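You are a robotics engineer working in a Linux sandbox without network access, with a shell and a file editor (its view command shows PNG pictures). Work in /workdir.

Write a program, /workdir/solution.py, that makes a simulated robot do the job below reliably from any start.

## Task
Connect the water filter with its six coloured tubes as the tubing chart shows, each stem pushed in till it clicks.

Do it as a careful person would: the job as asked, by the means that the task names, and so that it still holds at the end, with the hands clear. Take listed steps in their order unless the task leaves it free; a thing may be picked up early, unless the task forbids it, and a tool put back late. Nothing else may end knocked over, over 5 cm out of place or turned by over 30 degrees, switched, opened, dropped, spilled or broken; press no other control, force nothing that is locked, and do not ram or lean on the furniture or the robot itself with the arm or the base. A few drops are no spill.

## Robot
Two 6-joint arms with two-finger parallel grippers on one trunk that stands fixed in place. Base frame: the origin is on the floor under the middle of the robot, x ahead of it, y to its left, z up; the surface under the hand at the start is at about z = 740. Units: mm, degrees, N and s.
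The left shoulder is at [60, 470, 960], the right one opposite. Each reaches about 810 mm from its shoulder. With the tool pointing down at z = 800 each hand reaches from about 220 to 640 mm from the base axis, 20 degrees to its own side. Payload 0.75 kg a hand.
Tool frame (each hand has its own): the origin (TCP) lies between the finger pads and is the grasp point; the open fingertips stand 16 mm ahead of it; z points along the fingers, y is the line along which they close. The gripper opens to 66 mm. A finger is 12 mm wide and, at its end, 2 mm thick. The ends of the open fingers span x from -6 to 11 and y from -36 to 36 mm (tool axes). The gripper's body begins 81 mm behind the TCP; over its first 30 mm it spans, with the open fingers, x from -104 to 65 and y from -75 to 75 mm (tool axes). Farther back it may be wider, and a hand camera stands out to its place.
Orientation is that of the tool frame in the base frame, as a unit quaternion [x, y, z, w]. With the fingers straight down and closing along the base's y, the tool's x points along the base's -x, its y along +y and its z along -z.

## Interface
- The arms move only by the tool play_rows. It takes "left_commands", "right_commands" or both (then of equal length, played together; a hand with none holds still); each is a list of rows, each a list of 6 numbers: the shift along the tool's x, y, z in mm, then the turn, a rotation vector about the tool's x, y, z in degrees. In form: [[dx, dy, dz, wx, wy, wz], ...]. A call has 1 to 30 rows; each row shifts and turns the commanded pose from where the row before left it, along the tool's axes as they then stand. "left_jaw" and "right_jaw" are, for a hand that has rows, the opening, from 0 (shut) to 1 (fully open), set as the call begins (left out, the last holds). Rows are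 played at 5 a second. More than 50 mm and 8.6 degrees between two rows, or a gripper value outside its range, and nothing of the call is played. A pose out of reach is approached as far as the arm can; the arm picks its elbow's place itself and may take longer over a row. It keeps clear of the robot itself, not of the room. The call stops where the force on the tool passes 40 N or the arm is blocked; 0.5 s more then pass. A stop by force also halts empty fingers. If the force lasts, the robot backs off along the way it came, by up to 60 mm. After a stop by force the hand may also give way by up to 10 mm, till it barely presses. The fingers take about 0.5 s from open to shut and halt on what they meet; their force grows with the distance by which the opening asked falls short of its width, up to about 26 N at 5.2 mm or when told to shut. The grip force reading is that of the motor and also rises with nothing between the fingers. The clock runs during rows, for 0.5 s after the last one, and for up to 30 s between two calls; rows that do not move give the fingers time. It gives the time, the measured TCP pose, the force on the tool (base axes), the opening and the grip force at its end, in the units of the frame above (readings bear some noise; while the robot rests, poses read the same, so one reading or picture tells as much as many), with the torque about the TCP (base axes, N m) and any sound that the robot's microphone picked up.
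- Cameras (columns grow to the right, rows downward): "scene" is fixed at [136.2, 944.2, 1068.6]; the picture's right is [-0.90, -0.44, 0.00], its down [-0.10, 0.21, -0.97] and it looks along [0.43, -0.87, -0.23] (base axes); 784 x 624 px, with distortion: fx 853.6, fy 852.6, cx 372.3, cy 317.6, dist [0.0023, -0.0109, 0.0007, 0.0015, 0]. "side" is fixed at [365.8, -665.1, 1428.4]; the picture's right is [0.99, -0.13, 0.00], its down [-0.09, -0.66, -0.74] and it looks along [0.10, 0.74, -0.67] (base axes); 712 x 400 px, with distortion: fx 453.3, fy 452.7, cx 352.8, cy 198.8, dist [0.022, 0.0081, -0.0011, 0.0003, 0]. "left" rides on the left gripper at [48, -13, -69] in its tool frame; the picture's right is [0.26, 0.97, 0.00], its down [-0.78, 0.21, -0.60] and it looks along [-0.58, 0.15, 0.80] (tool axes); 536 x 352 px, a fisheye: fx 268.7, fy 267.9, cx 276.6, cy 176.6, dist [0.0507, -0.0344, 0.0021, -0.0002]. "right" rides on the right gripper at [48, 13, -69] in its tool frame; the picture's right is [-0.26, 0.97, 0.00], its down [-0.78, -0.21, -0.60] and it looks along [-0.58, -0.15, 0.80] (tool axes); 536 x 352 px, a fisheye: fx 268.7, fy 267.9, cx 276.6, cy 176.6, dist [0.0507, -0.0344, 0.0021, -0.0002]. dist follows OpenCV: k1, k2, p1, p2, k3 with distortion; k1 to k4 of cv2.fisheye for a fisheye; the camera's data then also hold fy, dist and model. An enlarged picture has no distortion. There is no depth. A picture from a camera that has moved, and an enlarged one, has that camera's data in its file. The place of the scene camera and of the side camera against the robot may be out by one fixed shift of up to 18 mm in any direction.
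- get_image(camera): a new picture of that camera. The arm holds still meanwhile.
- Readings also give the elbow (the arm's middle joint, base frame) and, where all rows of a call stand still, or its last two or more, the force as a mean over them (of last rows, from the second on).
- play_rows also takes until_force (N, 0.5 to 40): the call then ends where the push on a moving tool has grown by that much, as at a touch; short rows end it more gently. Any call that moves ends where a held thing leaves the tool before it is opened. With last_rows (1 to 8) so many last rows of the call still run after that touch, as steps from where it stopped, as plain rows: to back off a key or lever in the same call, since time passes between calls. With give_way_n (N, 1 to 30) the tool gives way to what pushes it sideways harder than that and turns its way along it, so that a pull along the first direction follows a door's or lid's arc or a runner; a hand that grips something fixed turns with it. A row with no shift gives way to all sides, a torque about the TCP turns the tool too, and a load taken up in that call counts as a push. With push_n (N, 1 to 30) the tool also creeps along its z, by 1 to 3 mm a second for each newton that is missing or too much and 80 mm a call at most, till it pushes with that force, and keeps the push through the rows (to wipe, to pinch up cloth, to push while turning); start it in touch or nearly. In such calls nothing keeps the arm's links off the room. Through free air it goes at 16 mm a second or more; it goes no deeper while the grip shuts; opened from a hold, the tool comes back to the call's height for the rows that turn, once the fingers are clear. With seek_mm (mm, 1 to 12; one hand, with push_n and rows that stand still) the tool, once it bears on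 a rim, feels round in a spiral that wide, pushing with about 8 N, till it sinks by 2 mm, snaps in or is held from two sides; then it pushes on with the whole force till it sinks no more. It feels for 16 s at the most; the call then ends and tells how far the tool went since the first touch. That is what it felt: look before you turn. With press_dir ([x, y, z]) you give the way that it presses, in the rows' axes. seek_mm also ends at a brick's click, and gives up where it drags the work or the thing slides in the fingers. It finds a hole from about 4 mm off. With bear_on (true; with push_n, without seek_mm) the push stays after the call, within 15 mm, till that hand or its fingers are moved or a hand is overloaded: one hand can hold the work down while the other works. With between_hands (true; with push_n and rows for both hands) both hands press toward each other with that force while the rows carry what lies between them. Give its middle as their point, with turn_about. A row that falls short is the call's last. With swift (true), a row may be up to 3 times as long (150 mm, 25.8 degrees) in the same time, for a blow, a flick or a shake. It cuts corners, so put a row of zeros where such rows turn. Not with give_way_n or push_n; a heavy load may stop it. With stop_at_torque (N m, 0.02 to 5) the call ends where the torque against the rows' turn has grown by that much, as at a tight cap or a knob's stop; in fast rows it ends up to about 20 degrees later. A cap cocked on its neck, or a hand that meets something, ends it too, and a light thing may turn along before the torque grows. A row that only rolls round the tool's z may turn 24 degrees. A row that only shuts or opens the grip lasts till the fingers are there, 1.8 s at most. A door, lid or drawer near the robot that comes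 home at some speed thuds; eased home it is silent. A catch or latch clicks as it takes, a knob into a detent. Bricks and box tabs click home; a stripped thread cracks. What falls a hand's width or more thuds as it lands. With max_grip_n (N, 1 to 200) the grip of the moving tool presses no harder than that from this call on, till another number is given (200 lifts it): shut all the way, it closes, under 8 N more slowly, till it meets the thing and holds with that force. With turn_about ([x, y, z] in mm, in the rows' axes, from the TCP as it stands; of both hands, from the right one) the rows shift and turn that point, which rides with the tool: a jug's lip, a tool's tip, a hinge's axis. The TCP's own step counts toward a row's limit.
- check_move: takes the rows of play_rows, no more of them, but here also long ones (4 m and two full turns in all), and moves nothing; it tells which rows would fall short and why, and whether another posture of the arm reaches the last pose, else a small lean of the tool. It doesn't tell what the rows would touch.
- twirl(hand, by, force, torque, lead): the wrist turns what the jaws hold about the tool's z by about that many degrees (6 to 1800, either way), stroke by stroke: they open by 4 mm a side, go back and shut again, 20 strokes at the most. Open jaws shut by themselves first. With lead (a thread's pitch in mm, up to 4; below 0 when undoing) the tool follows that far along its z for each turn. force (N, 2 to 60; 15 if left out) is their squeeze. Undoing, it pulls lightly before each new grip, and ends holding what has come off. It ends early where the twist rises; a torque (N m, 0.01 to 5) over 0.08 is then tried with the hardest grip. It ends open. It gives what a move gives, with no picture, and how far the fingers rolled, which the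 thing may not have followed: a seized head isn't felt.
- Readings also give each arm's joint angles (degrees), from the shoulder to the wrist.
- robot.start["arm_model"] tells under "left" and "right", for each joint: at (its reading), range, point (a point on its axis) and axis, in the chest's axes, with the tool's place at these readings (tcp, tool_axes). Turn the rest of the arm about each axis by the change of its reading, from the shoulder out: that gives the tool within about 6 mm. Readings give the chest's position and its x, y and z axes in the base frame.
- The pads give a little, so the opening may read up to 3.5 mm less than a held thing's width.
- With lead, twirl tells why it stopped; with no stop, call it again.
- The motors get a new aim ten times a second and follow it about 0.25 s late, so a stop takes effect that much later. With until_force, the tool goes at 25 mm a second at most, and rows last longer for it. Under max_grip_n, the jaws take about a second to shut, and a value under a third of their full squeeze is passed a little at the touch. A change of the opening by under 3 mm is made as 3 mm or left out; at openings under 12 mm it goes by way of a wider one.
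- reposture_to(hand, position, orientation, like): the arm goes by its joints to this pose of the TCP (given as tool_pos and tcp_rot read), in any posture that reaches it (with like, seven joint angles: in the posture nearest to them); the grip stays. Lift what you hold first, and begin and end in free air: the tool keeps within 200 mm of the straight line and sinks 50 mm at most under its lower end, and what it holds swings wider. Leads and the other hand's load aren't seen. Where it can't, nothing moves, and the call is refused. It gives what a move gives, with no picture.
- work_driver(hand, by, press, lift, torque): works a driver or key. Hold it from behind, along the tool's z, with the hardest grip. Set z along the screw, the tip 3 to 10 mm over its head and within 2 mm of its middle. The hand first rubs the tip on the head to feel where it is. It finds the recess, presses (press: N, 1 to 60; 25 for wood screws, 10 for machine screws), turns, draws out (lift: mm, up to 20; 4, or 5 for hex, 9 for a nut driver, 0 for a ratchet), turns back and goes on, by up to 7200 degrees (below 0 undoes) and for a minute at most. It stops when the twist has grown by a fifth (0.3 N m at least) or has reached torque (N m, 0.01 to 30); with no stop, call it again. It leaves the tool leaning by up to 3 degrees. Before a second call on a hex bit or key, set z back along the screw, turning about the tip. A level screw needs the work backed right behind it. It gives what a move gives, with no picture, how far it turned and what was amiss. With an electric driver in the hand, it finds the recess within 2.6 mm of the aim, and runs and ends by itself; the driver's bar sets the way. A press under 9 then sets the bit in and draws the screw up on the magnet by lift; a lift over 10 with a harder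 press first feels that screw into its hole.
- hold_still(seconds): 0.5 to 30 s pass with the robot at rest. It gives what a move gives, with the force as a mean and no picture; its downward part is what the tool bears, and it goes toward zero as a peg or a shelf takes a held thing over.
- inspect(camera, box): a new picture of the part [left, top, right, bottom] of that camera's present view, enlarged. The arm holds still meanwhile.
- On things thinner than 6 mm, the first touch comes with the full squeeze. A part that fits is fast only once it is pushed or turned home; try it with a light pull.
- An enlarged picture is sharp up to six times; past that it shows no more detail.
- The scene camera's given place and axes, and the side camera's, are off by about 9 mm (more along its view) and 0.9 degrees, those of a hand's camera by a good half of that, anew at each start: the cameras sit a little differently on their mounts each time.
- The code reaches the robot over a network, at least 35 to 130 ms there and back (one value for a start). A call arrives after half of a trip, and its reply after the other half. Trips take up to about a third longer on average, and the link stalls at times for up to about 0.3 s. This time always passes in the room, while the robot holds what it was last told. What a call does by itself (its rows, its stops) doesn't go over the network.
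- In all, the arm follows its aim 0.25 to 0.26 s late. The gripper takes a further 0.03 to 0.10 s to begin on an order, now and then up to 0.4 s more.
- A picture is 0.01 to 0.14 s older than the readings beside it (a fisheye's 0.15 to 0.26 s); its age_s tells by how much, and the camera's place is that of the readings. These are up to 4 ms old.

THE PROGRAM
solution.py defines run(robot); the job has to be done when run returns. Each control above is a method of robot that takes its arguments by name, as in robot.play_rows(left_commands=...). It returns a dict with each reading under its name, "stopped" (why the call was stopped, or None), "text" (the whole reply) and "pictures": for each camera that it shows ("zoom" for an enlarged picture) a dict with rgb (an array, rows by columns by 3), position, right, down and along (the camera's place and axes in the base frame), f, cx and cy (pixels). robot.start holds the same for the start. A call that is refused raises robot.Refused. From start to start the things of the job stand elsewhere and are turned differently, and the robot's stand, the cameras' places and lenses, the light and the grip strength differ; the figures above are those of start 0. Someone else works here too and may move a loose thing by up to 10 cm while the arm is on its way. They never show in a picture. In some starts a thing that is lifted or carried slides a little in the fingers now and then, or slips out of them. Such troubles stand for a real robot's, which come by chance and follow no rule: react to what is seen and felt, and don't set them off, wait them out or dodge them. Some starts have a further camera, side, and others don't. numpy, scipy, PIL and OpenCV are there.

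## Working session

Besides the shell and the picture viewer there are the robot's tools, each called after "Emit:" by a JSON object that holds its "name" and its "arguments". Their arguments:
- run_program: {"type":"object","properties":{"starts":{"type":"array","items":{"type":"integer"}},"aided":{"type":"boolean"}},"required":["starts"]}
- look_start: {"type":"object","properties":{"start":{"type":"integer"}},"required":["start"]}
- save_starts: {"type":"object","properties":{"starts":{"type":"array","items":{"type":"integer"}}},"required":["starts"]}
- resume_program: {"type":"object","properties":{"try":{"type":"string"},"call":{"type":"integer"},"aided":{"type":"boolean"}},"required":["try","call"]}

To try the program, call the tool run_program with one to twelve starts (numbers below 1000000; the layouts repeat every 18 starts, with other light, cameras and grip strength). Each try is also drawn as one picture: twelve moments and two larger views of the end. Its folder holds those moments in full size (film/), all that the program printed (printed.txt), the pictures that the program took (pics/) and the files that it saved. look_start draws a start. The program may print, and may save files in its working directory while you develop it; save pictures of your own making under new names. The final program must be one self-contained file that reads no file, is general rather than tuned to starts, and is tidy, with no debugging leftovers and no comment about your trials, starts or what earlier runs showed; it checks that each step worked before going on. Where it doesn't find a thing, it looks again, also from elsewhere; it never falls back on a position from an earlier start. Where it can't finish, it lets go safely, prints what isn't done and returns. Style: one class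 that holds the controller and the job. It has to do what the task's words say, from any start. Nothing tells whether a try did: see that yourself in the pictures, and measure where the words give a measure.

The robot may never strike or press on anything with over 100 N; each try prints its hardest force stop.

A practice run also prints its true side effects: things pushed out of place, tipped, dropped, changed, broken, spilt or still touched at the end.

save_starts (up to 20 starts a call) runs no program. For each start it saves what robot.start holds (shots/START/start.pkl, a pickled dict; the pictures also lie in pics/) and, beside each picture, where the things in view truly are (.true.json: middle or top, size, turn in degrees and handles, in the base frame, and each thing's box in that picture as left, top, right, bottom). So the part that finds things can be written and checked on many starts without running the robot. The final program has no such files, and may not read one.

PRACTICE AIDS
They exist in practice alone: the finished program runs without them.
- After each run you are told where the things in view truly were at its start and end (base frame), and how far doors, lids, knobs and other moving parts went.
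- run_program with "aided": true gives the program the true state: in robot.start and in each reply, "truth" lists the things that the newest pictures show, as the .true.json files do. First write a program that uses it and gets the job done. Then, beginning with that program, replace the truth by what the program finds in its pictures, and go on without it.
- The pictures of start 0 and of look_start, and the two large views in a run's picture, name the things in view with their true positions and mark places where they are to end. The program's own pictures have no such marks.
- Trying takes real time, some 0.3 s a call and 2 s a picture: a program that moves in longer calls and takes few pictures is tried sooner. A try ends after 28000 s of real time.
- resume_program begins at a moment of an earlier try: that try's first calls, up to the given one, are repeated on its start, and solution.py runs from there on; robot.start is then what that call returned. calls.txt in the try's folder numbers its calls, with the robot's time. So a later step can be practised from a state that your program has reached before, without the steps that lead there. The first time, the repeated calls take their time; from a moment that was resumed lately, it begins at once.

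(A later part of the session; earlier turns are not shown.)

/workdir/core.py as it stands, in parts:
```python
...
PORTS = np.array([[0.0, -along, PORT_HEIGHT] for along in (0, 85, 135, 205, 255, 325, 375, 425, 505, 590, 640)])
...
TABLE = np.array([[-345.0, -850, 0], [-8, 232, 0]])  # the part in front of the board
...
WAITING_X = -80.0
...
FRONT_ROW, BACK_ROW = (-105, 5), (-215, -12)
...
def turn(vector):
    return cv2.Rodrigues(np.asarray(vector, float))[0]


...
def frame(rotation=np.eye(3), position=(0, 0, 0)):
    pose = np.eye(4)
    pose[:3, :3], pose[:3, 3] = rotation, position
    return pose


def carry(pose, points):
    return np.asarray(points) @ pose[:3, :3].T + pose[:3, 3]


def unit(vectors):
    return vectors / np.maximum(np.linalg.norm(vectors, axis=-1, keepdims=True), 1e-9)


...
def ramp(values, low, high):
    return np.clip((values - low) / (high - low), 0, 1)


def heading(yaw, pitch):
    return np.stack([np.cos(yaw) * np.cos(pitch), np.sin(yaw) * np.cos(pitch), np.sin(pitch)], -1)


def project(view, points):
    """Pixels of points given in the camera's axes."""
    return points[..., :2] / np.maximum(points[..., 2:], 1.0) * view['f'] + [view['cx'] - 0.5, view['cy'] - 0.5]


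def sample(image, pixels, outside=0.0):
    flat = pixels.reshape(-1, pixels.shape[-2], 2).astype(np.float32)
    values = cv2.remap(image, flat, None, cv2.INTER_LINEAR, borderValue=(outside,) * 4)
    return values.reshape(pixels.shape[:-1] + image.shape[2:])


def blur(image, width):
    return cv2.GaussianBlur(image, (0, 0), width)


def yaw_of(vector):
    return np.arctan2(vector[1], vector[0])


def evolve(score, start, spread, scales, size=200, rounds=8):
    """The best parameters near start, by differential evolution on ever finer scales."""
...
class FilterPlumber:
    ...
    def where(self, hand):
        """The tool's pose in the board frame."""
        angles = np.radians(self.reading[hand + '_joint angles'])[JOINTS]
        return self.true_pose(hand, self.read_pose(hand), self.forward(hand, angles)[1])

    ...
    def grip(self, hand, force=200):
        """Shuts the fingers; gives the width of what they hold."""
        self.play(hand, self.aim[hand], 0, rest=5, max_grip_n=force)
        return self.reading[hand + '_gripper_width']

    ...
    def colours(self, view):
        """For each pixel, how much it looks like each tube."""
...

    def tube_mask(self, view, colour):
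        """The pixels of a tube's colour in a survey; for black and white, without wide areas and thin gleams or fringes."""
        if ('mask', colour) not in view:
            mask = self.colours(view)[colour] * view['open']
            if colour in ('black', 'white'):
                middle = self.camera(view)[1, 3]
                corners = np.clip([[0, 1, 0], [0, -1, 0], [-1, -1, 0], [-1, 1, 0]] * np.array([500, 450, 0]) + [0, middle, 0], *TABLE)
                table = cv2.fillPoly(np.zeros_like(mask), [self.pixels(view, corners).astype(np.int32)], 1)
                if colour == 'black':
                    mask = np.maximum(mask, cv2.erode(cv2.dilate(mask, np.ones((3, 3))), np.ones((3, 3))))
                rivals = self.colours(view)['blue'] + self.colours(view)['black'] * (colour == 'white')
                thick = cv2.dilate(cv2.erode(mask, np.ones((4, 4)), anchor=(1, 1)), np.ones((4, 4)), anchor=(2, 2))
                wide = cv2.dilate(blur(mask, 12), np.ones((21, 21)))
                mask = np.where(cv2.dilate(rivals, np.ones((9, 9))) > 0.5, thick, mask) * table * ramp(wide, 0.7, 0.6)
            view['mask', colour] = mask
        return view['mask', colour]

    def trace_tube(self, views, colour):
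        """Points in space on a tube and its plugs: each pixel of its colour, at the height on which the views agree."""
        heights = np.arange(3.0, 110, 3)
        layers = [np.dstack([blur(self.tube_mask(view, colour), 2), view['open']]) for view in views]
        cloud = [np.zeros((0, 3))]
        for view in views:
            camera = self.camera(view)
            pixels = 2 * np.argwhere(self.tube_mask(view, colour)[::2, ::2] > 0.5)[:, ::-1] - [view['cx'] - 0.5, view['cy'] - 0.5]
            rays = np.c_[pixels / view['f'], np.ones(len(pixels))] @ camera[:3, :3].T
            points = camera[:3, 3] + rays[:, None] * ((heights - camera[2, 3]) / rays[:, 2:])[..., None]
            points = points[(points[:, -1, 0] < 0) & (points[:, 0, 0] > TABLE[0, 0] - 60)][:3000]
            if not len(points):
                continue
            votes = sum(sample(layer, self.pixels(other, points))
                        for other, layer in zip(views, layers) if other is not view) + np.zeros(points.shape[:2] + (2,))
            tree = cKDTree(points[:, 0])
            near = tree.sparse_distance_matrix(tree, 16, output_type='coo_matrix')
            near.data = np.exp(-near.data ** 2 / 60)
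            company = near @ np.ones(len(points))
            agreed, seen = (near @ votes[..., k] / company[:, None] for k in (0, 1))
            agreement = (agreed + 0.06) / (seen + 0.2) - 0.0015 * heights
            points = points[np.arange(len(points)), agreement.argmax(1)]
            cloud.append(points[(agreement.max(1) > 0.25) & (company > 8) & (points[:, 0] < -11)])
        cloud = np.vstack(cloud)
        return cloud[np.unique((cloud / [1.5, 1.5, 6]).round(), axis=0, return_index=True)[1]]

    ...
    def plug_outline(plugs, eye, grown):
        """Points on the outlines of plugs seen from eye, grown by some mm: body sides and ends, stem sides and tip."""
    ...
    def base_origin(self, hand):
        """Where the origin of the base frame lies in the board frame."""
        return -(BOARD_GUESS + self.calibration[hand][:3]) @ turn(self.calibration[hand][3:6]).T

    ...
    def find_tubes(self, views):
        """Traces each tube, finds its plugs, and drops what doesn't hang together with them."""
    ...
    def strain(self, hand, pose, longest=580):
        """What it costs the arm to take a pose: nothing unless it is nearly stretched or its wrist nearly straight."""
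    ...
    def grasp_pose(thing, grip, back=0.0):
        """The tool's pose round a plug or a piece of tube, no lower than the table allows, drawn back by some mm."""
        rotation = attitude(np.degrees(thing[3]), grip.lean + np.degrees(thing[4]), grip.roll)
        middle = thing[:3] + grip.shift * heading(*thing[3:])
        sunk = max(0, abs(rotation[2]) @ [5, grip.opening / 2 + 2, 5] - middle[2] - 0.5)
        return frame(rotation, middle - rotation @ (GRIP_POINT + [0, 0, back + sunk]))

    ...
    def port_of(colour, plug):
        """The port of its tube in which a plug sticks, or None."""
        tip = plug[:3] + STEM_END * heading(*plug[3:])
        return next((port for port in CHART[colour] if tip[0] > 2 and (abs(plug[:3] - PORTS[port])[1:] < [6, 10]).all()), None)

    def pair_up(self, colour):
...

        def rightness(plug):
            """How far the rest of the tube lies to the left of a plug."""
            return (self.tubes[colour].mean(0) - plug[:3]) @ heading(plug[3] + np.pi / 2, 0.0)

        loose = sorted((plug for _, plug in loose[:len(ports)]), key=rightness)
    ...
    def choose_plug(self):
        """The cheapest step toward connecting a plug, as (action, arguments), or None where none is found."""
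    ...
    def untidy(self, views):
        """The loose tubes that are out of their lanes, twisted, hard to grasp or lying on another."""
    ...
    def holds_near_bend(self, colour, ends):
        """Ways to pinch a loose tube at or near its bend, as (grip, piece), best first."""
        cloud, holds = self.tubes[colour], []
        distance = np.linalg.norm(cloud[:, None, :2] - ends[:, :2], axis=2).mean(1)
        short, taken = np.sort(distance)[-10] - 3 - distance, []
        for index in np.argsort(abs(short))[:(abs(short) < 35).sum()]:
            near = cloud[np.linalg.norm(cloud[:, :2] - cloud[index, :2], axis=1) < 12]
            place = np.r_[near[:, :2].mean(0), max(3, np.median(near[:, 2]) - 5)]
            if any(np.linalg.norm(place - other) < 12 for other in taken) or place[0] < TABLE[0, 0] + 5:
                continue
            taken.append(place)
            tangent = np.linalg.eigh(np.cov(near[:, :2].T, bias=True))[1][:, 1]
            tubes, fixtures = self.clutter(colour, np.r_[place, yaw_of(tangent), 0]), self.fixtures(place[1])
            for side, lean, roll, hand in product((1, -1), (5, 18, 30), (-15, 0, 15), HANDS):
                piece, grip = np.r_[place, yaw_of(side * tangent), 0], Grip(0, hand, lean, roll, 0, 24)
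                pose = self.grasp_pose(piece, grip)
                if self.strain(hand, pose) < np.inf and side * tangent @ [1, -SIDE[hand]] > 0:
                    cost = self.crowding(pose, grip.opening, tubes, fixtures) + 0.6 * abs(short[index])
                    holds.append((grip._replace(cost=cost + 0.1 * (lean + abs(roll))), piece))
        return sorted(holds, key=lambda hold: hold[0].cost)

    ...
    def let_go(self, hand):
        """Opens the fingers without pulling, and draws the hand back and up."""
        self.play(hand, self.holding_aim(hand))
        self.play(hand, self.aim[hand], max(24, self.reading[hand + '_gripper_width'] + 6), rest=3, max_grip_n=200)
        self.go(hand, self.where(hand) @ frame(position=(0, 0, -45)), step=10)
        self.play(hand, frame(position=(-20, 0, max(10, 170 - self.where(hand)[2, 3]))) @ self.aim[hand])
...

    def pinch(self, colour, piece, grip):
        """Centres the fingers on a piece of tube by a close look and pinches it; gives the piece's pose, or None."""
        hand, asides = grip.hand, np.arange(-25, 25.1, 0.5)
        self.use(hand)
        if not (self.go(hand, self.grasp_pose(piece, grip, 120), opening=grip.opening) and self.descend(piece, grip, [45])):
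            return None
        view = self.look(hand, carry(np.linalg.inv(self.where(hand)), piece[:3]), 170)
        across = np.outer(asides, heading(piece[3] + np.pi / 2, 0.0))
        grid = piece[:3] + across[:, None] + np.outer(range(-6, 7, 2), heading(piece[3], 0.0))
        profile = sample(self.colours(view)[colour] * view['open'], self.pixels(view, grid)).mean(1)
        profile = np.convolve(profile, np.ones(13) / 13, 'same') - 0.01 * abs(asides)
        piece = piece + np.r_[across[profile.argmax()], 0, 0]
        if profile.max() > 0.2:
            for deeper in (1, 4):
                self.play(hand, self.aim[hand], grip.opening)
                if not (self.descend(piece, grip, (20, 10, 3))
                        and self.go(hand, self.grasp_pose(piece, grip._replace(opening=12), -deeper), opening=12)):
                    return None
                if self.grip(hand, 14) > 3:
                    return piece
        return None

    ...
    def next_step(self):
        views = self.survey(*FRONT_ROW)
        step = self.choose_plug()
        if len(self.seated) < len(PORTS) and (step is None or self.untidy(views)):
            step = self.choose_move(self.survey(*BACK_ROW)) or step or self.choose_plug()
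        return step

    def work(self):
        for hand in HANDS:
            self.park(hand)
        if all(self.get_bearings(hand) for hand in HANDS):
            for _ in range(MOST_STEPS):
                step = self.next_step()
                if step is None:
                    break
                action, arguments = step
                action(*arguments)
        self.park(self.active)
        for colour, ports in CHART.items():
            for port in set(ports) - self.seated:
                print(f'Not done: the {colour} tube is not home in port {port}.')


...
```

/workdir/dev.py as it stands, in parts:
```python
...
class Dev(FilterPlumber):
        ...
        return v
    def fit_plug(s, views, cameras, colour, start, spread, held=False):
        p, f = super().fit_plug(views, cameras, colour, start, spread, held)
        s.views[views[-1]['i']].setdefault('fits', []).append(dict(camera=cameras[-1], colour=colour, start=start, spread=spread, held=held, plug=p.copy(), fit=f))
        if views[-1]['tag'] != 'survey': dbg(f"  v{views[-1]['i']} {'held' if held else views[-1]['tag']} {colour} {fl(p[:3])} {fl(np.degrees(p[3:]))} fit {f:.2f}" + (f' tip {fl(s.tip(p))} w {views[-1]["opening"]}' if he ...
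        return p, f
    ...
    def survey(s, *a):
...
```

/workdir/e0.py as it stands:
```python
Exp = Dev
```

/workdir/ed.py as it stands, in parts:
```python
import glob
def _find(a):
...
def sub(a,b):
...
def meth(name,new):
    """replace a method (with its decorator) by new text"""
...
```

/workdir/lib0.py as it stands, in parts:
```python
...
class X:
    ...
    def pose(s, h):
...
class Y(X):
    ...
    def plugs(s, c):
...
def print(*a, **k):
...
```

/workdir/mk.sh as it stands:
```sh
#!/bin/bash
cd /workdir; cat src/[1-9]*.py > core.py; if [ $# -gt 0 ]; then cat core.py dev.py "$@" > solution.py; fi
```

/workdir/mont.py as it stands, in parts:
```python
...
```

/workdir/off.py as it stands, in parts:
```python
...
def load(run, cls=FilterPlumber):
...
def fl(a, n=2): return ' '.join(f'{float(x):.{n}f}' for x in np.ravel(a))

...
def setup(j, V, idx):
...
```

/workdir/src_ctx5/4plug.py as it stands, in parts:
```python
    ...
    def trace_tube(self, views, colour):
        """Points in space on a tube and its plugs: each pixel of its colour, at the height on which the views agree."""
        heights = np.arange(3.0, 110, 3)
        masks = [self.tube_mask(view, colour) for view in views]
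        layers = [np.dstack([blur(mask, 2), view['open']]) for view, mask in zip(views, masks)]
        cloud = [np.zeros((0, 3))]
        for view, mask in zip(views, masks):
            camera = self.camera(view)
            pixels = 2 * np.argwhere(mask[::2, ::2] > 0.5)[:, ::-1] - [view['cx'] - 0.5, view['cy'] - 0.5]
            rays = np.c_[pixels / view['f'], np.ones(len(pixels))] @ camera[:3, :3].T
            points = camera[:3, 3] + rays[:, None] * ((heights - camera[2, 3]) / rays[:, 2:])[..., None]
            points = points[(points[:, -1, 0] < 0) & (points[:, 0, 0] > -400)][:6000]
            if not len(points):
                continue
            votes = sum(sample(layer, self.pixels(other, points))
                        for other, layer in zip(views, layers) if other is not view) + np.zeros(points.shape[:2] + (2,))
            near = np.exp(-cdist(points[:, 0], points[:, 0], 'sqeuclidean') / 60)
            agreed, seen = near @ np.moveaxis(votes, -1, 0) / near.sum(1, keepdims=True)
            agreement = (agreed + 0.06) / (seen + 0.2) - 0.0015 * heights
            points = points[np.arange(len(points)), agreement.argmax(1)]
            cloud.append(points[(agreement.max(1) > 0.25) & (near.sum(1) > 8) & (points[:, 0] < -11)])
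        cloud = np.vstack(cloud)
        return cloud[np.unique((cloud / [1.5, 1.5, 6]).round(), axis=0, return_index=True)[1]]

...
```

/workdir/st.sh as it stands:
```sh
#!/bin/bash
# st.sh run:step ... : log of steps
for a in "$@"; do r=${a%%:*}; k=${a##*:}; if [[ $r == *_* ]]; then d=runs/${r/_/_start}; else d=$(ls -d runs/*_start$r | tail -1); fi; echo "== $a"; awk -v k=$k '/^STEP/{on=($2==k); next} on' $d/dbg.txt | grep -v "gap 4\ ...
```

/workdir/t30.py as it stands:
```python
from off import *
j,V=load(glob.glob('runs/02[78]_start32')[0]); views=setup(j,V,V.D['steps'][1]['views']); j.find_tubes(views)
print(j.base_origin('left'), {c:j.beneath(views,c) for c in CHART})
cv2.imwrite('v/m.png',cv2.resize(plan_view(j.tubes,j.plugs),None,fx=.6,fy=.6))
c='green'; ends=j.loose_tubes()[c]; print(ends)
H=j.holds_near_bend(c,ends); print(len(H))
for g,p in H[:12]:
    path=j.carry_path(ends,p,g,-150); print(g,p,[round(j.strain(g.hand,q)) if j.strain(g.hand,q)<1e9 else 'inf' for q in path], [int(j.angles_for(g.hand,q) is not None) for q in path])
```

View /workdir/v/m.png

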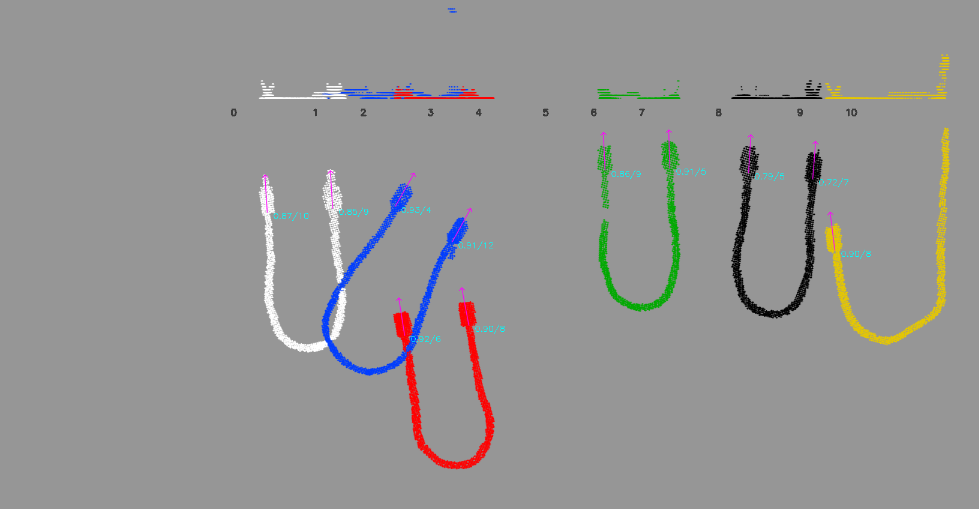

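```bash
cd /workdir; cat > e_.py <<'EOF'
from ed import *
meth('carry_path','''
    def carry_path(self, ends, piece, grip, y):
        """The hand's poses that peel a tube off the table, let it hang, and lay it down with its plugs ahead at y."""
        middle = np.r_[ends[:, :2].mean(0), 0]
        length = np.linalg.norm(ends[:, :2] - piece[:2], axis=1).max()
        axis = unit(heading(ends[:, 3], 0 * ends[:, 3]).mean(0) + unit((middle - piece[:3]) * [1, 1, 0]))
        start = self.grasp_pose(piece, grip)
        end = frame(turn([0, 0, -yaw_of(axis)]), (WAITING_X, y, 5 - piece[2])) @ frame(position=-middle) @ start
        arc = [(0.7 * length * (1 - np.cos(a)), length * np.sin(a)) for a in np.radians([0, 15, 30, 50, 70])]
        arc.append((arc[-1][0], length + 85))
        poses = ([frame(position=ahead * axis + [0, 0, up]) @ start for ahead, up in arc[1:]]
                 + [frame(position=(ahead, 0, up)) @ end for ahead, up in arc[::-1]])
        return [self.drawn_in(grip.hand, pose, 0.45 * (pose[2, 3] - start[2, 3])) for pose in poses]

    def drawn_in(self, hand, pose, most):
        """A pose that overstretches the arm, moved level toward the shoulder by at most so many mm."""
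        inward = unit((self.base_origin(hand) + self.arm[hand]['point'][1] - pose[:3, 3]) * [1, 1, 0])
        poses = (frame(position=way * inward) @ pose for way in np.arange(0, most, 10))
        return next((near for near in poses if self.strain(hand, near) < np.inf), pose)
''')
EOF
python3 e_.py; ./mk.sh; python3 t30.py | tail -12 | cut -c60-; (python3 t29.py 18 19 20 21 22 23 24 25 26 & python3 t29.py 27 28 29 30 31 32 33 34 35; wait) | sort -n
```

```text
n=5, roll=0, shift=0, opening=24) [-199.31 -424.81    3.      1.5     0.  ] [0, 0, 0, 4, 6, 'inf', 'inf', 'inf', 'inf', 'inf', 'inf'] [1, 1, 1, 1, 1, 0, 0, 0, 0, 0, 0]
n=5, roll=0, shift=0, opening=24) [-195.46 -444.53    3.      2.08    0.  ] [0, 0, 0, 5, 7, 'inf', 'inf', 'inf', 'inf', 'inf', 'inf'] [1, 1, 1, 1, 1, 0, 0, 0, 0, 0, 0]
=5, roll=0, shift=0, opening=24) [-195.07 -410.97    3.      1.07    0.  ] [0, 0, 1, 5, 6, 'inf', 'inf', 'inf', 'inf', 'inf', 'inf'] [1, 1, 1, 1, 1, 0, 0, 0, 0, 0, 0]
n=18, roll=0, shift=0, opening=24) [-199.31 -424.81    3.      1.5     0.  ] [0, 0, 0, 0, 4, 'inf', 'inf', 'inf', 'inf', 'inf', 'inf'] [1, 1, 1, 1, 1, 0, 0, 0, 0, 0, 0]
=18, roll=0, shift=0, opening=24) [-199.31 -424.81    3.     -1.65    0.  ] [5, 6, 6, 6, 6, 0, 0, 0, 0, 0, 0] [1, 1, 1, 1, 1, 1, 1, 1, 1, 1, 1]
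n=18, roll=0, shift=0, opening=24) [-195.46 -444.53    3.      2.08    0.  ] [0, 0, 0, 3, 6, 'inf', 'inf', 'inf', 'inf', 'inf', 'inf'] [1, 1, 1, 1, 1, 0, 0, 0, 0, 0, 0]
=18, roll=0, shift=0, opening=24) [-195.46 -444.53    3.     -1.06    0.  ] [5, 7, 6, 5, 6, 0, 0, 0, 0, 1, 9] [1, 1, 1, 1, 1, 1, 1, 1, 1, 1, 1]
n=5, roll=-15, shift=0, opening=24) [-199.31 -424.81    3.      1.5     0.  ] [0, 0, 0, 0, 4, 'inf', 'inf', 'inf', 'inf', 'inf', 'inf'] [1, 1, 1, 1, 1, 0, 0, 0, 0, 0, 0]
n=5, roll=15, shift=0, opening=24) [-199.31 -424.81    3.      1.5     0.  ] [0, 1, 5, 7, 6, 'inf', 'inf', 'inf', 'inf', 'inf', 'inf'] [1, 1, 1, 1, 1, 0, 0, 0, 0, 0, 0]
=5, roll=15, shift=0, opening=24) [-199.31 -424.81    3.     -1.65    0.  ] [5, 5, 7, 6, 6, 0, 0, 0, 0, 1, 9] [1, 1, 1, 1, 1, 1, 1, 1, 1, 1, 1]
n=5, roll=-15, shift=0, opening=24) [-195.46 -444.53    3.      2.08    0.  ] [0, 0, 0, 0, 2, 'inf', 'inf', 'inf', 'inf', 'inf', 'inf'] [1, 1, 1, 1, 1, 0, 0, 0, 0, 0, 0]
n=5, roll=15, shift=0, opening=24) [-195.46 -444.53    3.      2.08    0.  ] [2, 4, 6, 6, 6, 'inf', 'inf', 'inf', 'inf', 'inf', 'inf'] [1, 1, 1, 1, 1, 0, 0, 0, 0, 0, 0]
18 1s red>155(l5,0 c1) green>-55(l5,0 c1) blue>-310(l5,0 c1) green>-145(l5,15 c18) LEFT []
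19 2s red>155(l5,0 c1) blue>-460(r5,-15 c2) green>-145(l18,-15 c5) blue>-310(r5,0 c1) LEFT []
20 1s red>155(l5,-15 c2) blue>-310(r18,15 c3) green>-145(r18,0 c2) LEFT []
21 2s red>155(l5,0 c1) white>5(l5,0 c1) green>-115(l30,15 c5) blue>-310(l18,0 c2) LEFT []
22 1s red>155(l18,0 c2) green>-115(l30,0 c3) blue>-310(l30,-15 c5) LEFT []
23 3s black>-475(r18,0 c2) white>65(l5,15 c2) red>170(l5,0 c1) white>5(l5,0 c1) blue>-460(l5,0 c1) green>-145(l30,-15 c5) blue>-310(l5,0 c1) LEFT []
24 1s red>155(l5,0 c1) green>-145(l5,0 c1) blue>-310(l30,0 c3) LEFT []
25 2s black>-490(r5,15 c2) red>155(l5,-15 c20) white>5(l5,0 c1) blue>-265(l5,0 c1) green>-145(l30,0 c3) LEFT []
26 2s red>155(l18,0 c2) blue>-250(l30,0 c3) green>-145(l5,-15 c2) blue>-310(l30,0 c3) LEFT []
27 1s red>155(l5,0 c1) green>-145(l18,0 c2) LEFT []
28 1s red>155(l30,-15 c5) blue>-250(l30,-15 c5) green>-145(l5,0 c21) blue>-310(l30,-15 c5) LEFT []
29 2s red>155(l5,0 c1) white>5(l5,0 c1) green>-100(l30,15 c5) blue>-310(l30,0 c3) LEFT []
30 1s blue>-280(l5,0 c1) white>50(l5,0 c1) red>155(l5,0 c1) green>-145(l18,0 c2) LEFT []
31 1s red>155(l5,0 c1) black>-475(l30,0 c3) green>-145(l18,-15 c3) LEFT []
32 1s blue>-325(l18,0 c2) white>5(l5,0 c1) red>155(l5,-15 c10) green>-145(l18,0 c2) LEFT []
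33 1s red>155(l18,0 c2) green>-145(l5,0 c1) blue>-310(r5,15 c17) LEFT []
34 1s red>155(l5,0 c1) green>-145(l30,0 c3) black>-475(r30,15 c5) LEFT []
35 2s red>155(l5,-15 c3) blue>-280(l18,0 c2) green>-145(l30,15 c5) LEFT []
```

```bash
cd /workdir; cat > e_.py <<'EOF'
from ed import *
sub('''                action, arguments = step
                action(*arguments)
''','''                action, arguments = step
                try:
                    action(*arguments)
                except self.robot.Refused:
                    self.let_go(self.active)
''')
sub('''        cloud, holds = self.tubes[colour], []
        distance''','''        cloud, holds = self.tubes[colour], []
        distance''')
sub('''        def rightness(plug):
            """How far the rest of the tube lies to the left of a plug."""
            return (self.tubes[colour].mean(0) - plug[:3]) @ heading(plug[3] + np.pi / 2, 0.0)
''','''        def rightness(plug):
            """How far the rest of the tube lies to the left of a plug."""
            return (np.vstack([self.tubes[colour], plug[:3]]).mean(0) - plug[:3]) @ heading(plug[3] + np.pi / 2, 0.0)
''')
EOF
python3 e_.py; ./mk.sh e0.py; python3 -c "import solution"; du -sh runs; df -h . | tail -1
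```

```text
2.7G	runs
/dev/vda        252G  4.2G   77G   6% /
```

Emit:
{"name": "run_program", "arguments": {"starts": [36,37,38,39,40,41,42,43], "aided": true}}

```text
start 36: the simulator could not run this start; take another

start 37: the simulator could not run this start; take another

start 38: the simulator could not run this start; take another

start 39: the simulator could not run this start; take another

start 40: the simulator could not run this start; take another

start 41: the simulator could not run this start; take another

start 42: the simulator could not run this start; take another

start 43: the program ran to its end; ended at 1608 s after 999 calls; force stops 9, the hardest at 40 N; side effects: none; picture: runs/029_start43/film.png
truly, at the start (base frame, mm): red tube middle [395.0, 296.0, 748.0]; red stem plug middle [495.0, 290.0, 747.0], turned -113.0 degrees; red stem plug middle [481.0, 245.0, 748.0], turned -102.0 degrees; white tube middle [313.0, 371.0, 745.0]; white stem plug middle [415.0, 422.0, 747.0], turned -83.0 degrees; white stem plug middle [401.0, 299.0, 749.0], turned -110.0 degrees; green tube middle [362.0, 53.0, 744.0]; green stem plug middle [464.0, 78.0, 747.0], turned -96.0 degrees; green stem plug middle [456.0, 10.0, 747.0], turned -95.0 degrees; blue tube middle [403.0, 268.0, 744.0]; blue stem plug middle [523.0, 245.0, 747.0], turned -116.0 degrees; blue stem plug middle [482.0, 184.0, 747.0], turned -118.0 degrees; black tube middle [269.0, 7.0, 746.0]; black stem plug middle [352.0, 74.0, 748.0], turned -72.0 degrees; black stem plug middle [376.0, -21.0, 747.0], turned -86.0 degrees; yellow tube middle [428.0, -276.0, 752.0]
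truly, at the end (base frame, mm): red tube middle [470.0, 376.0, 773.0]; red stem plug middle [567.0, 420.0, 785.0], turned -89.0 degrees; red stem plug middle [567.0, 335.0, 785.0], turned -90.0 degrees; white tube middle [469.0, 249.0, 777.0]; white stem plug middle [566.0, 285.0, 785.0], turned -89.0 degrees; white stem plug middle [567.0, 215.0, 785.0], turned -90.0 degrees; green tube middle [469.0, 128.0, 776.0]; green stem plug middle [567.0, 165.0, 785.0], turned -89.0 degrees; green stem plug middle [566.0, 95.0, 785.0], turned -90.0 degrees; blue tube middle [466.0, -64.0, 767.0]; blue stem plug middle [566.0, 45.0, 785.0], turned -91.0 degrees; blue stem plug middle [567.0, -170.0, 785.0], turned -91.0 degrees; black tube middle [438.0, -134.0, 744.0]; black stem plug middle [533.0, -121.0, 747.0], turned -96.0 degrees; black stem plug middle [537.0, -137.0, 747.0], turned -79.0 degrees; yellow tube middle [469.0, -263.0, 766.0]
Not done: the black tube is not home in port 8.
Not done: the black tube is not home in port 7.
seated 9 steps 16
```

```bash
cd /workdir; ls -d runs/029*; for d in runs/029*; do echo $d; ls $d | tr '\n' ' '; echo; ls $d/pics 2>/dev/null | wc -l; tail -2 $d/dbg.txt 2>/dev/null; done; free -m; python3 sum.py runs/029_start43; grep STEP runs/029_start43/dbg.txt; cat /sys/fs/cgroup/memory.max /sys/fs/cgroup/memory.peak /sys/fs/cgroup/memory.events 2>/dev/null
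```

```text
runs/029_start36
runs/029_start37
runs/029_start38
runs/029_start39
runs/029_start40
runs/029_start41
runs/029_start42
runs/029_start43
runs/029_start36
dbg.txt pics printed.txt solution.py 
80
fingers right 0.70 -8.4 -1.3 11.7
cal right 26 0.16 0.31 517.8 420.4 739.1 | 0.1 0.0 -0.3 0.1 -0.3 0.7 0.3 | 2.8 -0.5 -0.7 0.2 0.4 -3.6
runs/029_start37
dbg.txt pics printed.txt solution.py 
72
fingers right 0.76 -2.2 1.6 6.6
cal right 25 0.16 0.75 548.1 378.9 738.9 | 0.2 0.0 -0.9 -0.2 0.5 3.1 1.6 | 4.2 -1.2 -1.3 -0.1 -0.0 2.4
runs/029_start38
dbg.txt pics printed.txt solution.py 
68
fingers right 0.72 4.1 1.6 2.1
cal right 32 0.16 0.51 508.7 282.5 740.3 | 0.2 0.0 -1.2 -0.2 0.0 4.0 -1.3 | 2.7 0.3 -1.9 0.3 0.1 1.3
runs/029_start39
dbg.txt pics printed.txt solution.py 
66
fingers right 0.77 -2.2 -0.5 2.3
cal right 29 0.25 2.70 562.9 375.3 735.8 | 0.2 0.0 -0.6 0.1 0.2 1.8 -0.7 | 4.5 -0.9 -0.4 0.3 -0.4 1.9
runs/029_start40
dbg.txt pics printed.txt solution.py 
68
fingers right 0.76 0.5 -2.0 -1.5
cal right 31 0.13 0.39 521.6 373.4 737.8 | 0.0 0.0 -0.5 0.2 -0.0 1.1 -2.5 | 2.9 0.3 -0.5 0.0 -0.1 0.9
runs/029_start41
dbg.txt pics printed.txt solution.py 
80
fingers right 0.84 -2.7 -5.9 -3.7
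cal right 32 0.26 1.08 576.0 412.0 737.2 | 0.1 -0.0 0.7 -0.1 0.6 -1.8 0.2 | 2.7 -1.3 -0.5 0.1 0.1 -4.9
runs/029_start42
dbg.txt pics printed.txt solution.py 
80
fingers right 0.79 -6.4 -0.5 -0.5
cal right 28 0.20 0.54 590.0 358.3 741.4 | -0.2 0.0 1.0 -0.2 0.7 -3.1 -2.7 | 3.6 0.1 -0.8 0.1 -0.3 -1.5
runs/029_start43
D.pkl calls.txt dbg.txt film film.png pics printed.txt solution.py 
492
RESULT red 0 True call 968
STEP 15 views 228-241 call 998 t 1603 cpu 7 seated [0, 1, 2, 3, 4, 5, 6, 9, 10]
               total        used        free      shared  buff/cache   available
Mem:            3984         362        3605          13         244        3622
Swap:              0           0           0
029_start43 0:mbla-490 1:mred155 2:mwhi5 3:mblu-265 4:mgre-145 5:YEL10S 6:BLU9S 7:BLU6 8:GRE5x2S 9:GRE4 10:WHI3x3S 11:whi2x8(enter) 12:WHI2S 13:RED1S 14:RED0 15:-
STEP 0 views 22-35 call 73 t 141 cpu 142 seated []
STEP 1 views 37-50 call 128 t 270 cpu 12 seated []
STEP 2 views 52-65 call 184 t 368 cpu 12 seated []
STEP 3 views 67-80 call 239 t 464 cpu 12 seated []
STEP 4 views 82-95 call 294 t 562 cpu 11 seated []
STEP 5 views 97-103 call 334 t 634 cpu 6 seated []
STEP 6 views 109-115 call 387 t 715 cpu 6 seated [10]
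STEP 7 views 121-127 call 442 t 803 cpu 6 seated [9, 10]
STEP 8 views 133-139 call 495 t 887 cpu 6 seated [6, 9, 10]
STEP 9 views 147-153 call 566 t 990 cpu 4 seated [5, 6, 9, 10]
STEP 10 views 159-165 call 620 t 1069 cpu 5 seated [4, 5, 6, 9, 10]
STEP 11 views 173-179 call 695 t 1175 cpu 4 seated [3, 4, 5, 6, 9, 10]
STEP 12 views 192-198 call 820 t 1340 cpu 3 seated [3, 4, 5, 6, 9, 10]
STEP 13 views 204-210 call 875 t 1420 cpu 4 seated [2, 3, 4, 5, 6, 9, 10]
STEP 14 views 216-222 call 930 t 1502 cpu 4 seated [1, 2, 3, 4, 5, 6, 9, 10]
STEP 15 views 228-241 call 998 t 1603 cpu 7 seated [0, 1, 2, 3, 4, 5, 6, 9, 10]
```

```bash
cd /workdir; cat > t31.py <<'EOF'
from off import *
import resource,sys
rss=lambda: resource.getrusage(resource.RUSAGE_SELF).ru_maxrss//1024
j,V=load(glob.glob('runs/02[78]_start'+sys.argv[1])[0]); print('base',rss())
keep=[]
for k in (0,1):
    t=time.time(); views=setup(j,V,V.D['steps'][k]['views']); print(views[0]['rgb'].shape,len(views),rss()); j.find_tubes(views); print('found',rss(),time.time()-t); j.untidy(views); print(rss())
    print({c:[(round(float(b),2),fl(p[:3],0)) for b,p in L] for c,L in j.plugs.items()})
    if len(sys.argv)>2: keep.append(views)
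    del views
EOF
python3 t31.py 18 keep; dmesg 2>/dev/null | tail -5
```

```text
base 93
(536, 536, 3) 7 142
found 947 6.080307960510254
947
{'yellow': [(0.77, '-130 -653 8')], 'blue': [(0.83, '-90 -169 11'), (0.82, '-110 -234 11')], 'black': [(0.66, '-60 -430 7'), (0.62, '-58 -499 9')], 'green': [(0.83, '-50 -321 13'), (0.72, '-90 -376 6')], 'white': [(0.85, '-99 49 8'), (0.83, '-65 -19 9')], 'red': [(0.87, '-120 -116 12'), (0.87, '-136 -140 11')]}
(536, 536, 3) 7 965
found 1639 5.254477024078369
1639
{'yellow': [(0.7, '-131 -653 12')], 'blue': [(0.87, '-87 -171 10'), (0.83, '-107 -236 8')], 'black': [(0.62, '-57 -432 15'), (0.57, '-60 -500 18')], 'green': [(0.88, '-44 -324 5'), (0.79, '-86 -379 5')], 'white': [(0.86, '-65 -19 10'), (0.83, '-99 48 9')], 'red': [(0.9, '-133 -141 10'), (0.86, '-118 -117 10')]}
```

```bash
cd /workdir; cat > e_.py <<'EOF'
from ed import *
meth('fit_plug','''
    def patch(self, view, camera, colour, plug, scale, held):
        """The part of a picture around a plug, blurred to a scale in mm, as (that scale, corner, colours, log picture)."""
        zoom = view['f'] / np.linalg.norm(plug[:3] - camera[:3, 3])
        scale = max(scale, 1.3 / zoom)
        middle = project(view, carry(np.linalg.inv(camera), plug[:3]))
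        corner = np.clip(middle - 50 * zoom, 0, len(view['log']) - 20).astype(int)
        window = tuple(slice(edge, edge + int(100 * zoom) + 20) for edge in corner[::-1])
        kinds = np.dstack([self.likeness(view, kind, window) * (1 if held else view['open'][window]) for kind in (colour, 'white')])
        return scale, corner, blur(kinds, 0.5 * scale * zoom), blur(view['log'][window], 0.5 * scale * zoom)

    def fit_plug(self, views, cameras, colour, start, spread, held=False):
        """The plug's pose that best explains the pictures, and how well it does so, from 0 to 1."""
        weights, scales = (0.25, 0.15, 0.2, 0.2, 0.2), (1.6, 0.7, 0.2)
        if not held and self.port_of(colour, start) is not None:
            weights, spread = (0.45, 0.3, 0.25), np.array([3, 0.7, 0.4, 0.02, 0.02])
        patches = {scale: [self.patch(view, camera, colour, start, scale, held) for view, camera in zip(views, cameras)]
                   for scale in scales}

        def score(plugs, scale):
            total = 0.0
            for view, camera, (width, corner, kinds, log) in zip(views, cameras, patches[scale]):
                eye = camera[:3, 3]
                parts = [self.plug_outline(plugs, eye, grown) for grown in (-width, width)]
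                inner, outer = (project(view, (np.concatenate(part, 1) - eye) @ camera[:3, :3]) - corner for part in parts)
                within, without = sample(kinds, inner), sample(kinds, outer)
                step = sample(log, inner) - sample(log, outer)
                step = abs(step.mean(-1)) + 2 * abs(step[..., 2] - step[..., 0])
                edge = step / (step + 0.25)
                body = within[..., 0] * (edge + 1 - without[..., 0]) / 2
                stem = within[..., 1] * edge * (1 if colour == 'white' else 1 - without[..., 0])
                bounds = np.cumsum([0] + [part.shape[1] for part in parts[0]])
                for k, weight in enumerate(weights):
                    total = total + weight * (body if k < 3 else stem)[:, bounds[k]:bounds[k + 1]].mean(1)
            return total / len(views) - 0.004 * (((plugs - start) / spread) ** 2).sum(1)

        return evolve(score, start, spread, scales, size=100)
''')
meth('colours','''
    def likeness(self, view, colour, window=...):
        """For each pixel of a picture, or of a window in it, how much it looks like this tube."""
        if colour not in view:
            red, green, blue = np.moveaxis(blur(view['log'], 0.8) - self.wood[view['hand']], -1, 0)
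            light, warm, cool = (red + green + blue) / 3 + view['shade'], red - green + 0.22, blue - green - 0.42
            plain = ramp(warm, -0.3, -0.15) * ramp(warm, 0.45, 0.25) * ramp(cool, 0.4, 0.25)
            maps = dict(
                red=ramp(warm, 0.45, 0.7) * ramp(cool, -0.8, -0.6),
                green=ramp(warm, -0.03, -0.25) * ramp(cool, -0.05, -0.25),
                blue=ramp(cool, 0.15, 0.35),
                yellow=ramp(cool, -0.72, -0.98) * ramp(warm, -0.1, 0.05) * ramp(warm, 0.7, 0.55),
                black=ramp(light, -0.2, -0.55) * plain * ramp(cool, -0.43 - 0.15 * view['shade'], -0.28) * ramp(cool, 0.26, 0.14),
                white=ramp(cool, -0.34, -0.2) * ramp(light, -0.25, 0.0) * plain)
            view.update({kind: (255 * values).astype(np.uint8) for kind, values in maps.items()})
        return view[colour][window] / np.float32(255)
''')
meth('tube_mask','''
    def tube_mask(self, view, colour):
        """The pixels of a tube's colour in a survey; for black and white, without wide areas and thin gleams or fringes."""
        mask = self.likeness(view, colour) * view['open']
        if colour not in ('black', 'white'):
            return mask
        middle = self.camera(view)[1, 3]
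        corners = np.clip([[0, 1, 0], [0, -1, 0], [-1, -1, 0], [-1, 1, 0]] * np.array([500, 450, 0]) + [0, middle, 0], *TABLE)
        table = cv2.fillPoly(np.zeros_like(mask), [self.pixels(view, corners).astype(np.int32)], 1)
        if colour == 'black':
            mask = np.maximum(mask, cv2.erode(cv2.dilate(mask, np.ones((3, 3))), np.ones((3, 3))))
        rivals = self.likeness(view, 'blue') + self.likeness(view, 'black') * (colour == 'white')
        thick = cv2.dilate(cv2.erode(mask, np.ones((4, 4)), anchor=(1, 1)), np.ones((4, 4)), anchor=(2, 2))
        wide = cv2.dilate(blur(mask, 12), np.ones((21, 21)))
        return np.where(cv2.dilate(rivals, np.ones((9, 9))) > 0.5, thick, mask) * table * ramp(wide, 0.7, 0.6)
''')
sub('''        layers = [np.dstack([blur(self.tube_mask(view, colour), 2), view['open']]) for view in views]
        cloud = [np.zeros((0, 3))]
        for view in views:
            camera = self.camera(view)
            pixels = 2 * np.argwhere(self.tube_mask(view, colour)[::2, ::2] > 0.5)''','''        masks = [self.tube_mask(view, colour) for view in views]
        layers = [np.dstack([blur(mask, 2), view['open']]) for view, mask in zip(views, masks)]
        cloud = [np.zeros((0, 3))]
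        for view, mask in zip(views, masks):
            camera = self.camera(view)
            pixels = 2 * np.argwhere(mask[::2, ::2] > 0.5)''')
sub("self.colours(view)[colour] * view['open'], self.pixels(view, grid)","self.likeness(view, colour) * view['open'], self.pixels(view, grid)")
sub('''        views = self.survey(*FRONT_ROW)
        step = self.choose_plug()
        if len(self.seated) < len(PORTS) and (step is None or self.untidy(views)):
''','''        untidy = self.untidy(self.survey(*FRONT_ROW))
        step = self.choose_plug()
        if len(self.seated) < len(PORTS) and (step is None or untidy):
''')
EOF
python3 e_.py; grep -n "colours(" src/*.py dev.py *.py | grep -v "^core\|^solution\|^e_" | head; ./mk.sh;  python3 t31.py 18; python3 t31.py 29
```

```text
t20.py:4:    j,V=load('runs/022_start%d'%r); v=setup(j,V,[i])[0]; C=j.colours(v); im=np.full((536,536,3),128.)
t22.py:5:    v=setup(j,V,[int(i)])[0]; C=j.colours(v); im=bgr(v); ims.append(im.copy())
t9.py:26:    v = V[i]; c.calibration[v['hand']] = v['cal']; c.mount[v['hand']] = v['mount']; c.wood[v['hand']] = v['wood']; c.colours(v); return v
base 93
(536, 536, 3) 7 143
found 209 5.549751043319702
209
{'yellow': [(0.76, '-130 -653 8')], 'blue': [(0.83, '-90 -169 12'), (0.82, '-110 -234 11')], 'black': [(0.66, '-59 -430 7'), (0.62, '-58 -499 9')], 'green': [(0.83, '-50 -321 12'), (0.72, '-90 -376 6')], 'white': [(0.85, '-99 49 8'), (0.83, '-66 -19 10')], 'red': [(0.89, '-135 -140 11'), (0.87, '-120 -116 12')]}
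(536, 536, 3) 7 209
found 209 4.843950033187866
209
{'yellow': [(0.7, '-131 -653 12')], 'blue': [(0.87, '-87 -171 10'), (0.83, '-107 -236 8')], 'black': [(0.62, '-57 -432 15'), (0.57, '-61 -500 19')], 'green': [(0.88, '-44 -324 4'), (0.8, '-86 -379 6')], 'white': [(0.86, '-65 -19 10'), (0.83, '-99 48 9')], 'red': [(0.89, '-133 -141 10'), (0.86, '-118 -117 10')]}
base 95
(536, 536, 3) 7 144
found 196 5.2965991497039795
196
{'yellow': [(0.9, '-108 -681 7')], 'blue': [(0.95, '-144 -195 8'), (0.84, '-158 -262 10')], 'black': [(0.8, '-91 -514 8'), (0.77, '-73 -579 7')], 'green': [(0.88, '-105 -320 10'), (0.87, '-128 -384 11')], 'white': [(0.83, '-81 -73 9'), (0.81, '-91 -5 11')], 'red': [(0.92, '-69 -150 8'), (0.9, '-49 -215 8')]}
(536, 536, 3) 7 196
found 197 3.9234790802001953
197
{'yellow': [(0.88, '-108 -681 10')], 'blue': [(0.93, '-143 -195 5'), (0.8, '-158 -263 7')], 'black': [(0.75, '-74 -580 8'), (0.73, '-90 -514 5')], 'green': [(0.88, '-128 -384 10'), (0.86, '-105 -320 9')], 'white': [(0.83, '-82 -73 13'), (0.77, '-91 -6 11')], 'red': [(0.92, '-68 -150 5'), (0.87, '-48 -215 5')]}
```

```bash
cd /workdir; cat pv.py; python3 pv.py 43:0 43:1 43:2 43:5; ./st.sh 43:0
```

```text
# pv.py run:step[:survey]...  : plan views of logged surveys
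from off import *
import sys
ims=[]; C={}
for a in sys.argv[1:]:
    r,k,*w=a.split(':'); run=sorted(glob.glob(f'runs/*_start{r}'))[-1] if '_' not in r else 'runs/'+r.replace('_','_start')
    if run not in C: C[run]=pickle.load(open(run+'/D.pkl','rb'))
    s=C[run]['steps'][int(k)]; v=s['surveys'][int(w[0])] if w else s; im=plan_view({c:p.astype(float) for c,p in v['tubes'].items()},v['plugs'],1.1,s['seated'])[40:530]
    st=s['step']; top=lambda p:(int((240-p[1])*1.1),int((120-p[0])*1.1)-40)
    if st:
        p=st[2][2 if st[1]=='move' else 1]; cv2.circle(im,top(p),14,(0,255,255),2)
        if len(st[2])>4: cv2.arrowedLine(im,top(p),top((-240,st[2][4]) if st[1]=='move' else st[2][4][:3,3]),(0,255,255),2)
    cv2.putText(im,f"{a} {st and (st[1],st[2][0],st[2][4 if st[1]=='move' else 2])}",(5,480),0,1,(0,255,255),2); ims.append(im)
mont(ims,cols=3,w=520)
== 43:0
MOVE black port -490 cost 0 at -331 -457 4 -5 grip 2 right 5 15 0 24
  grip 5.5 call 82
  pinch 0.1 1.5 0.0
```

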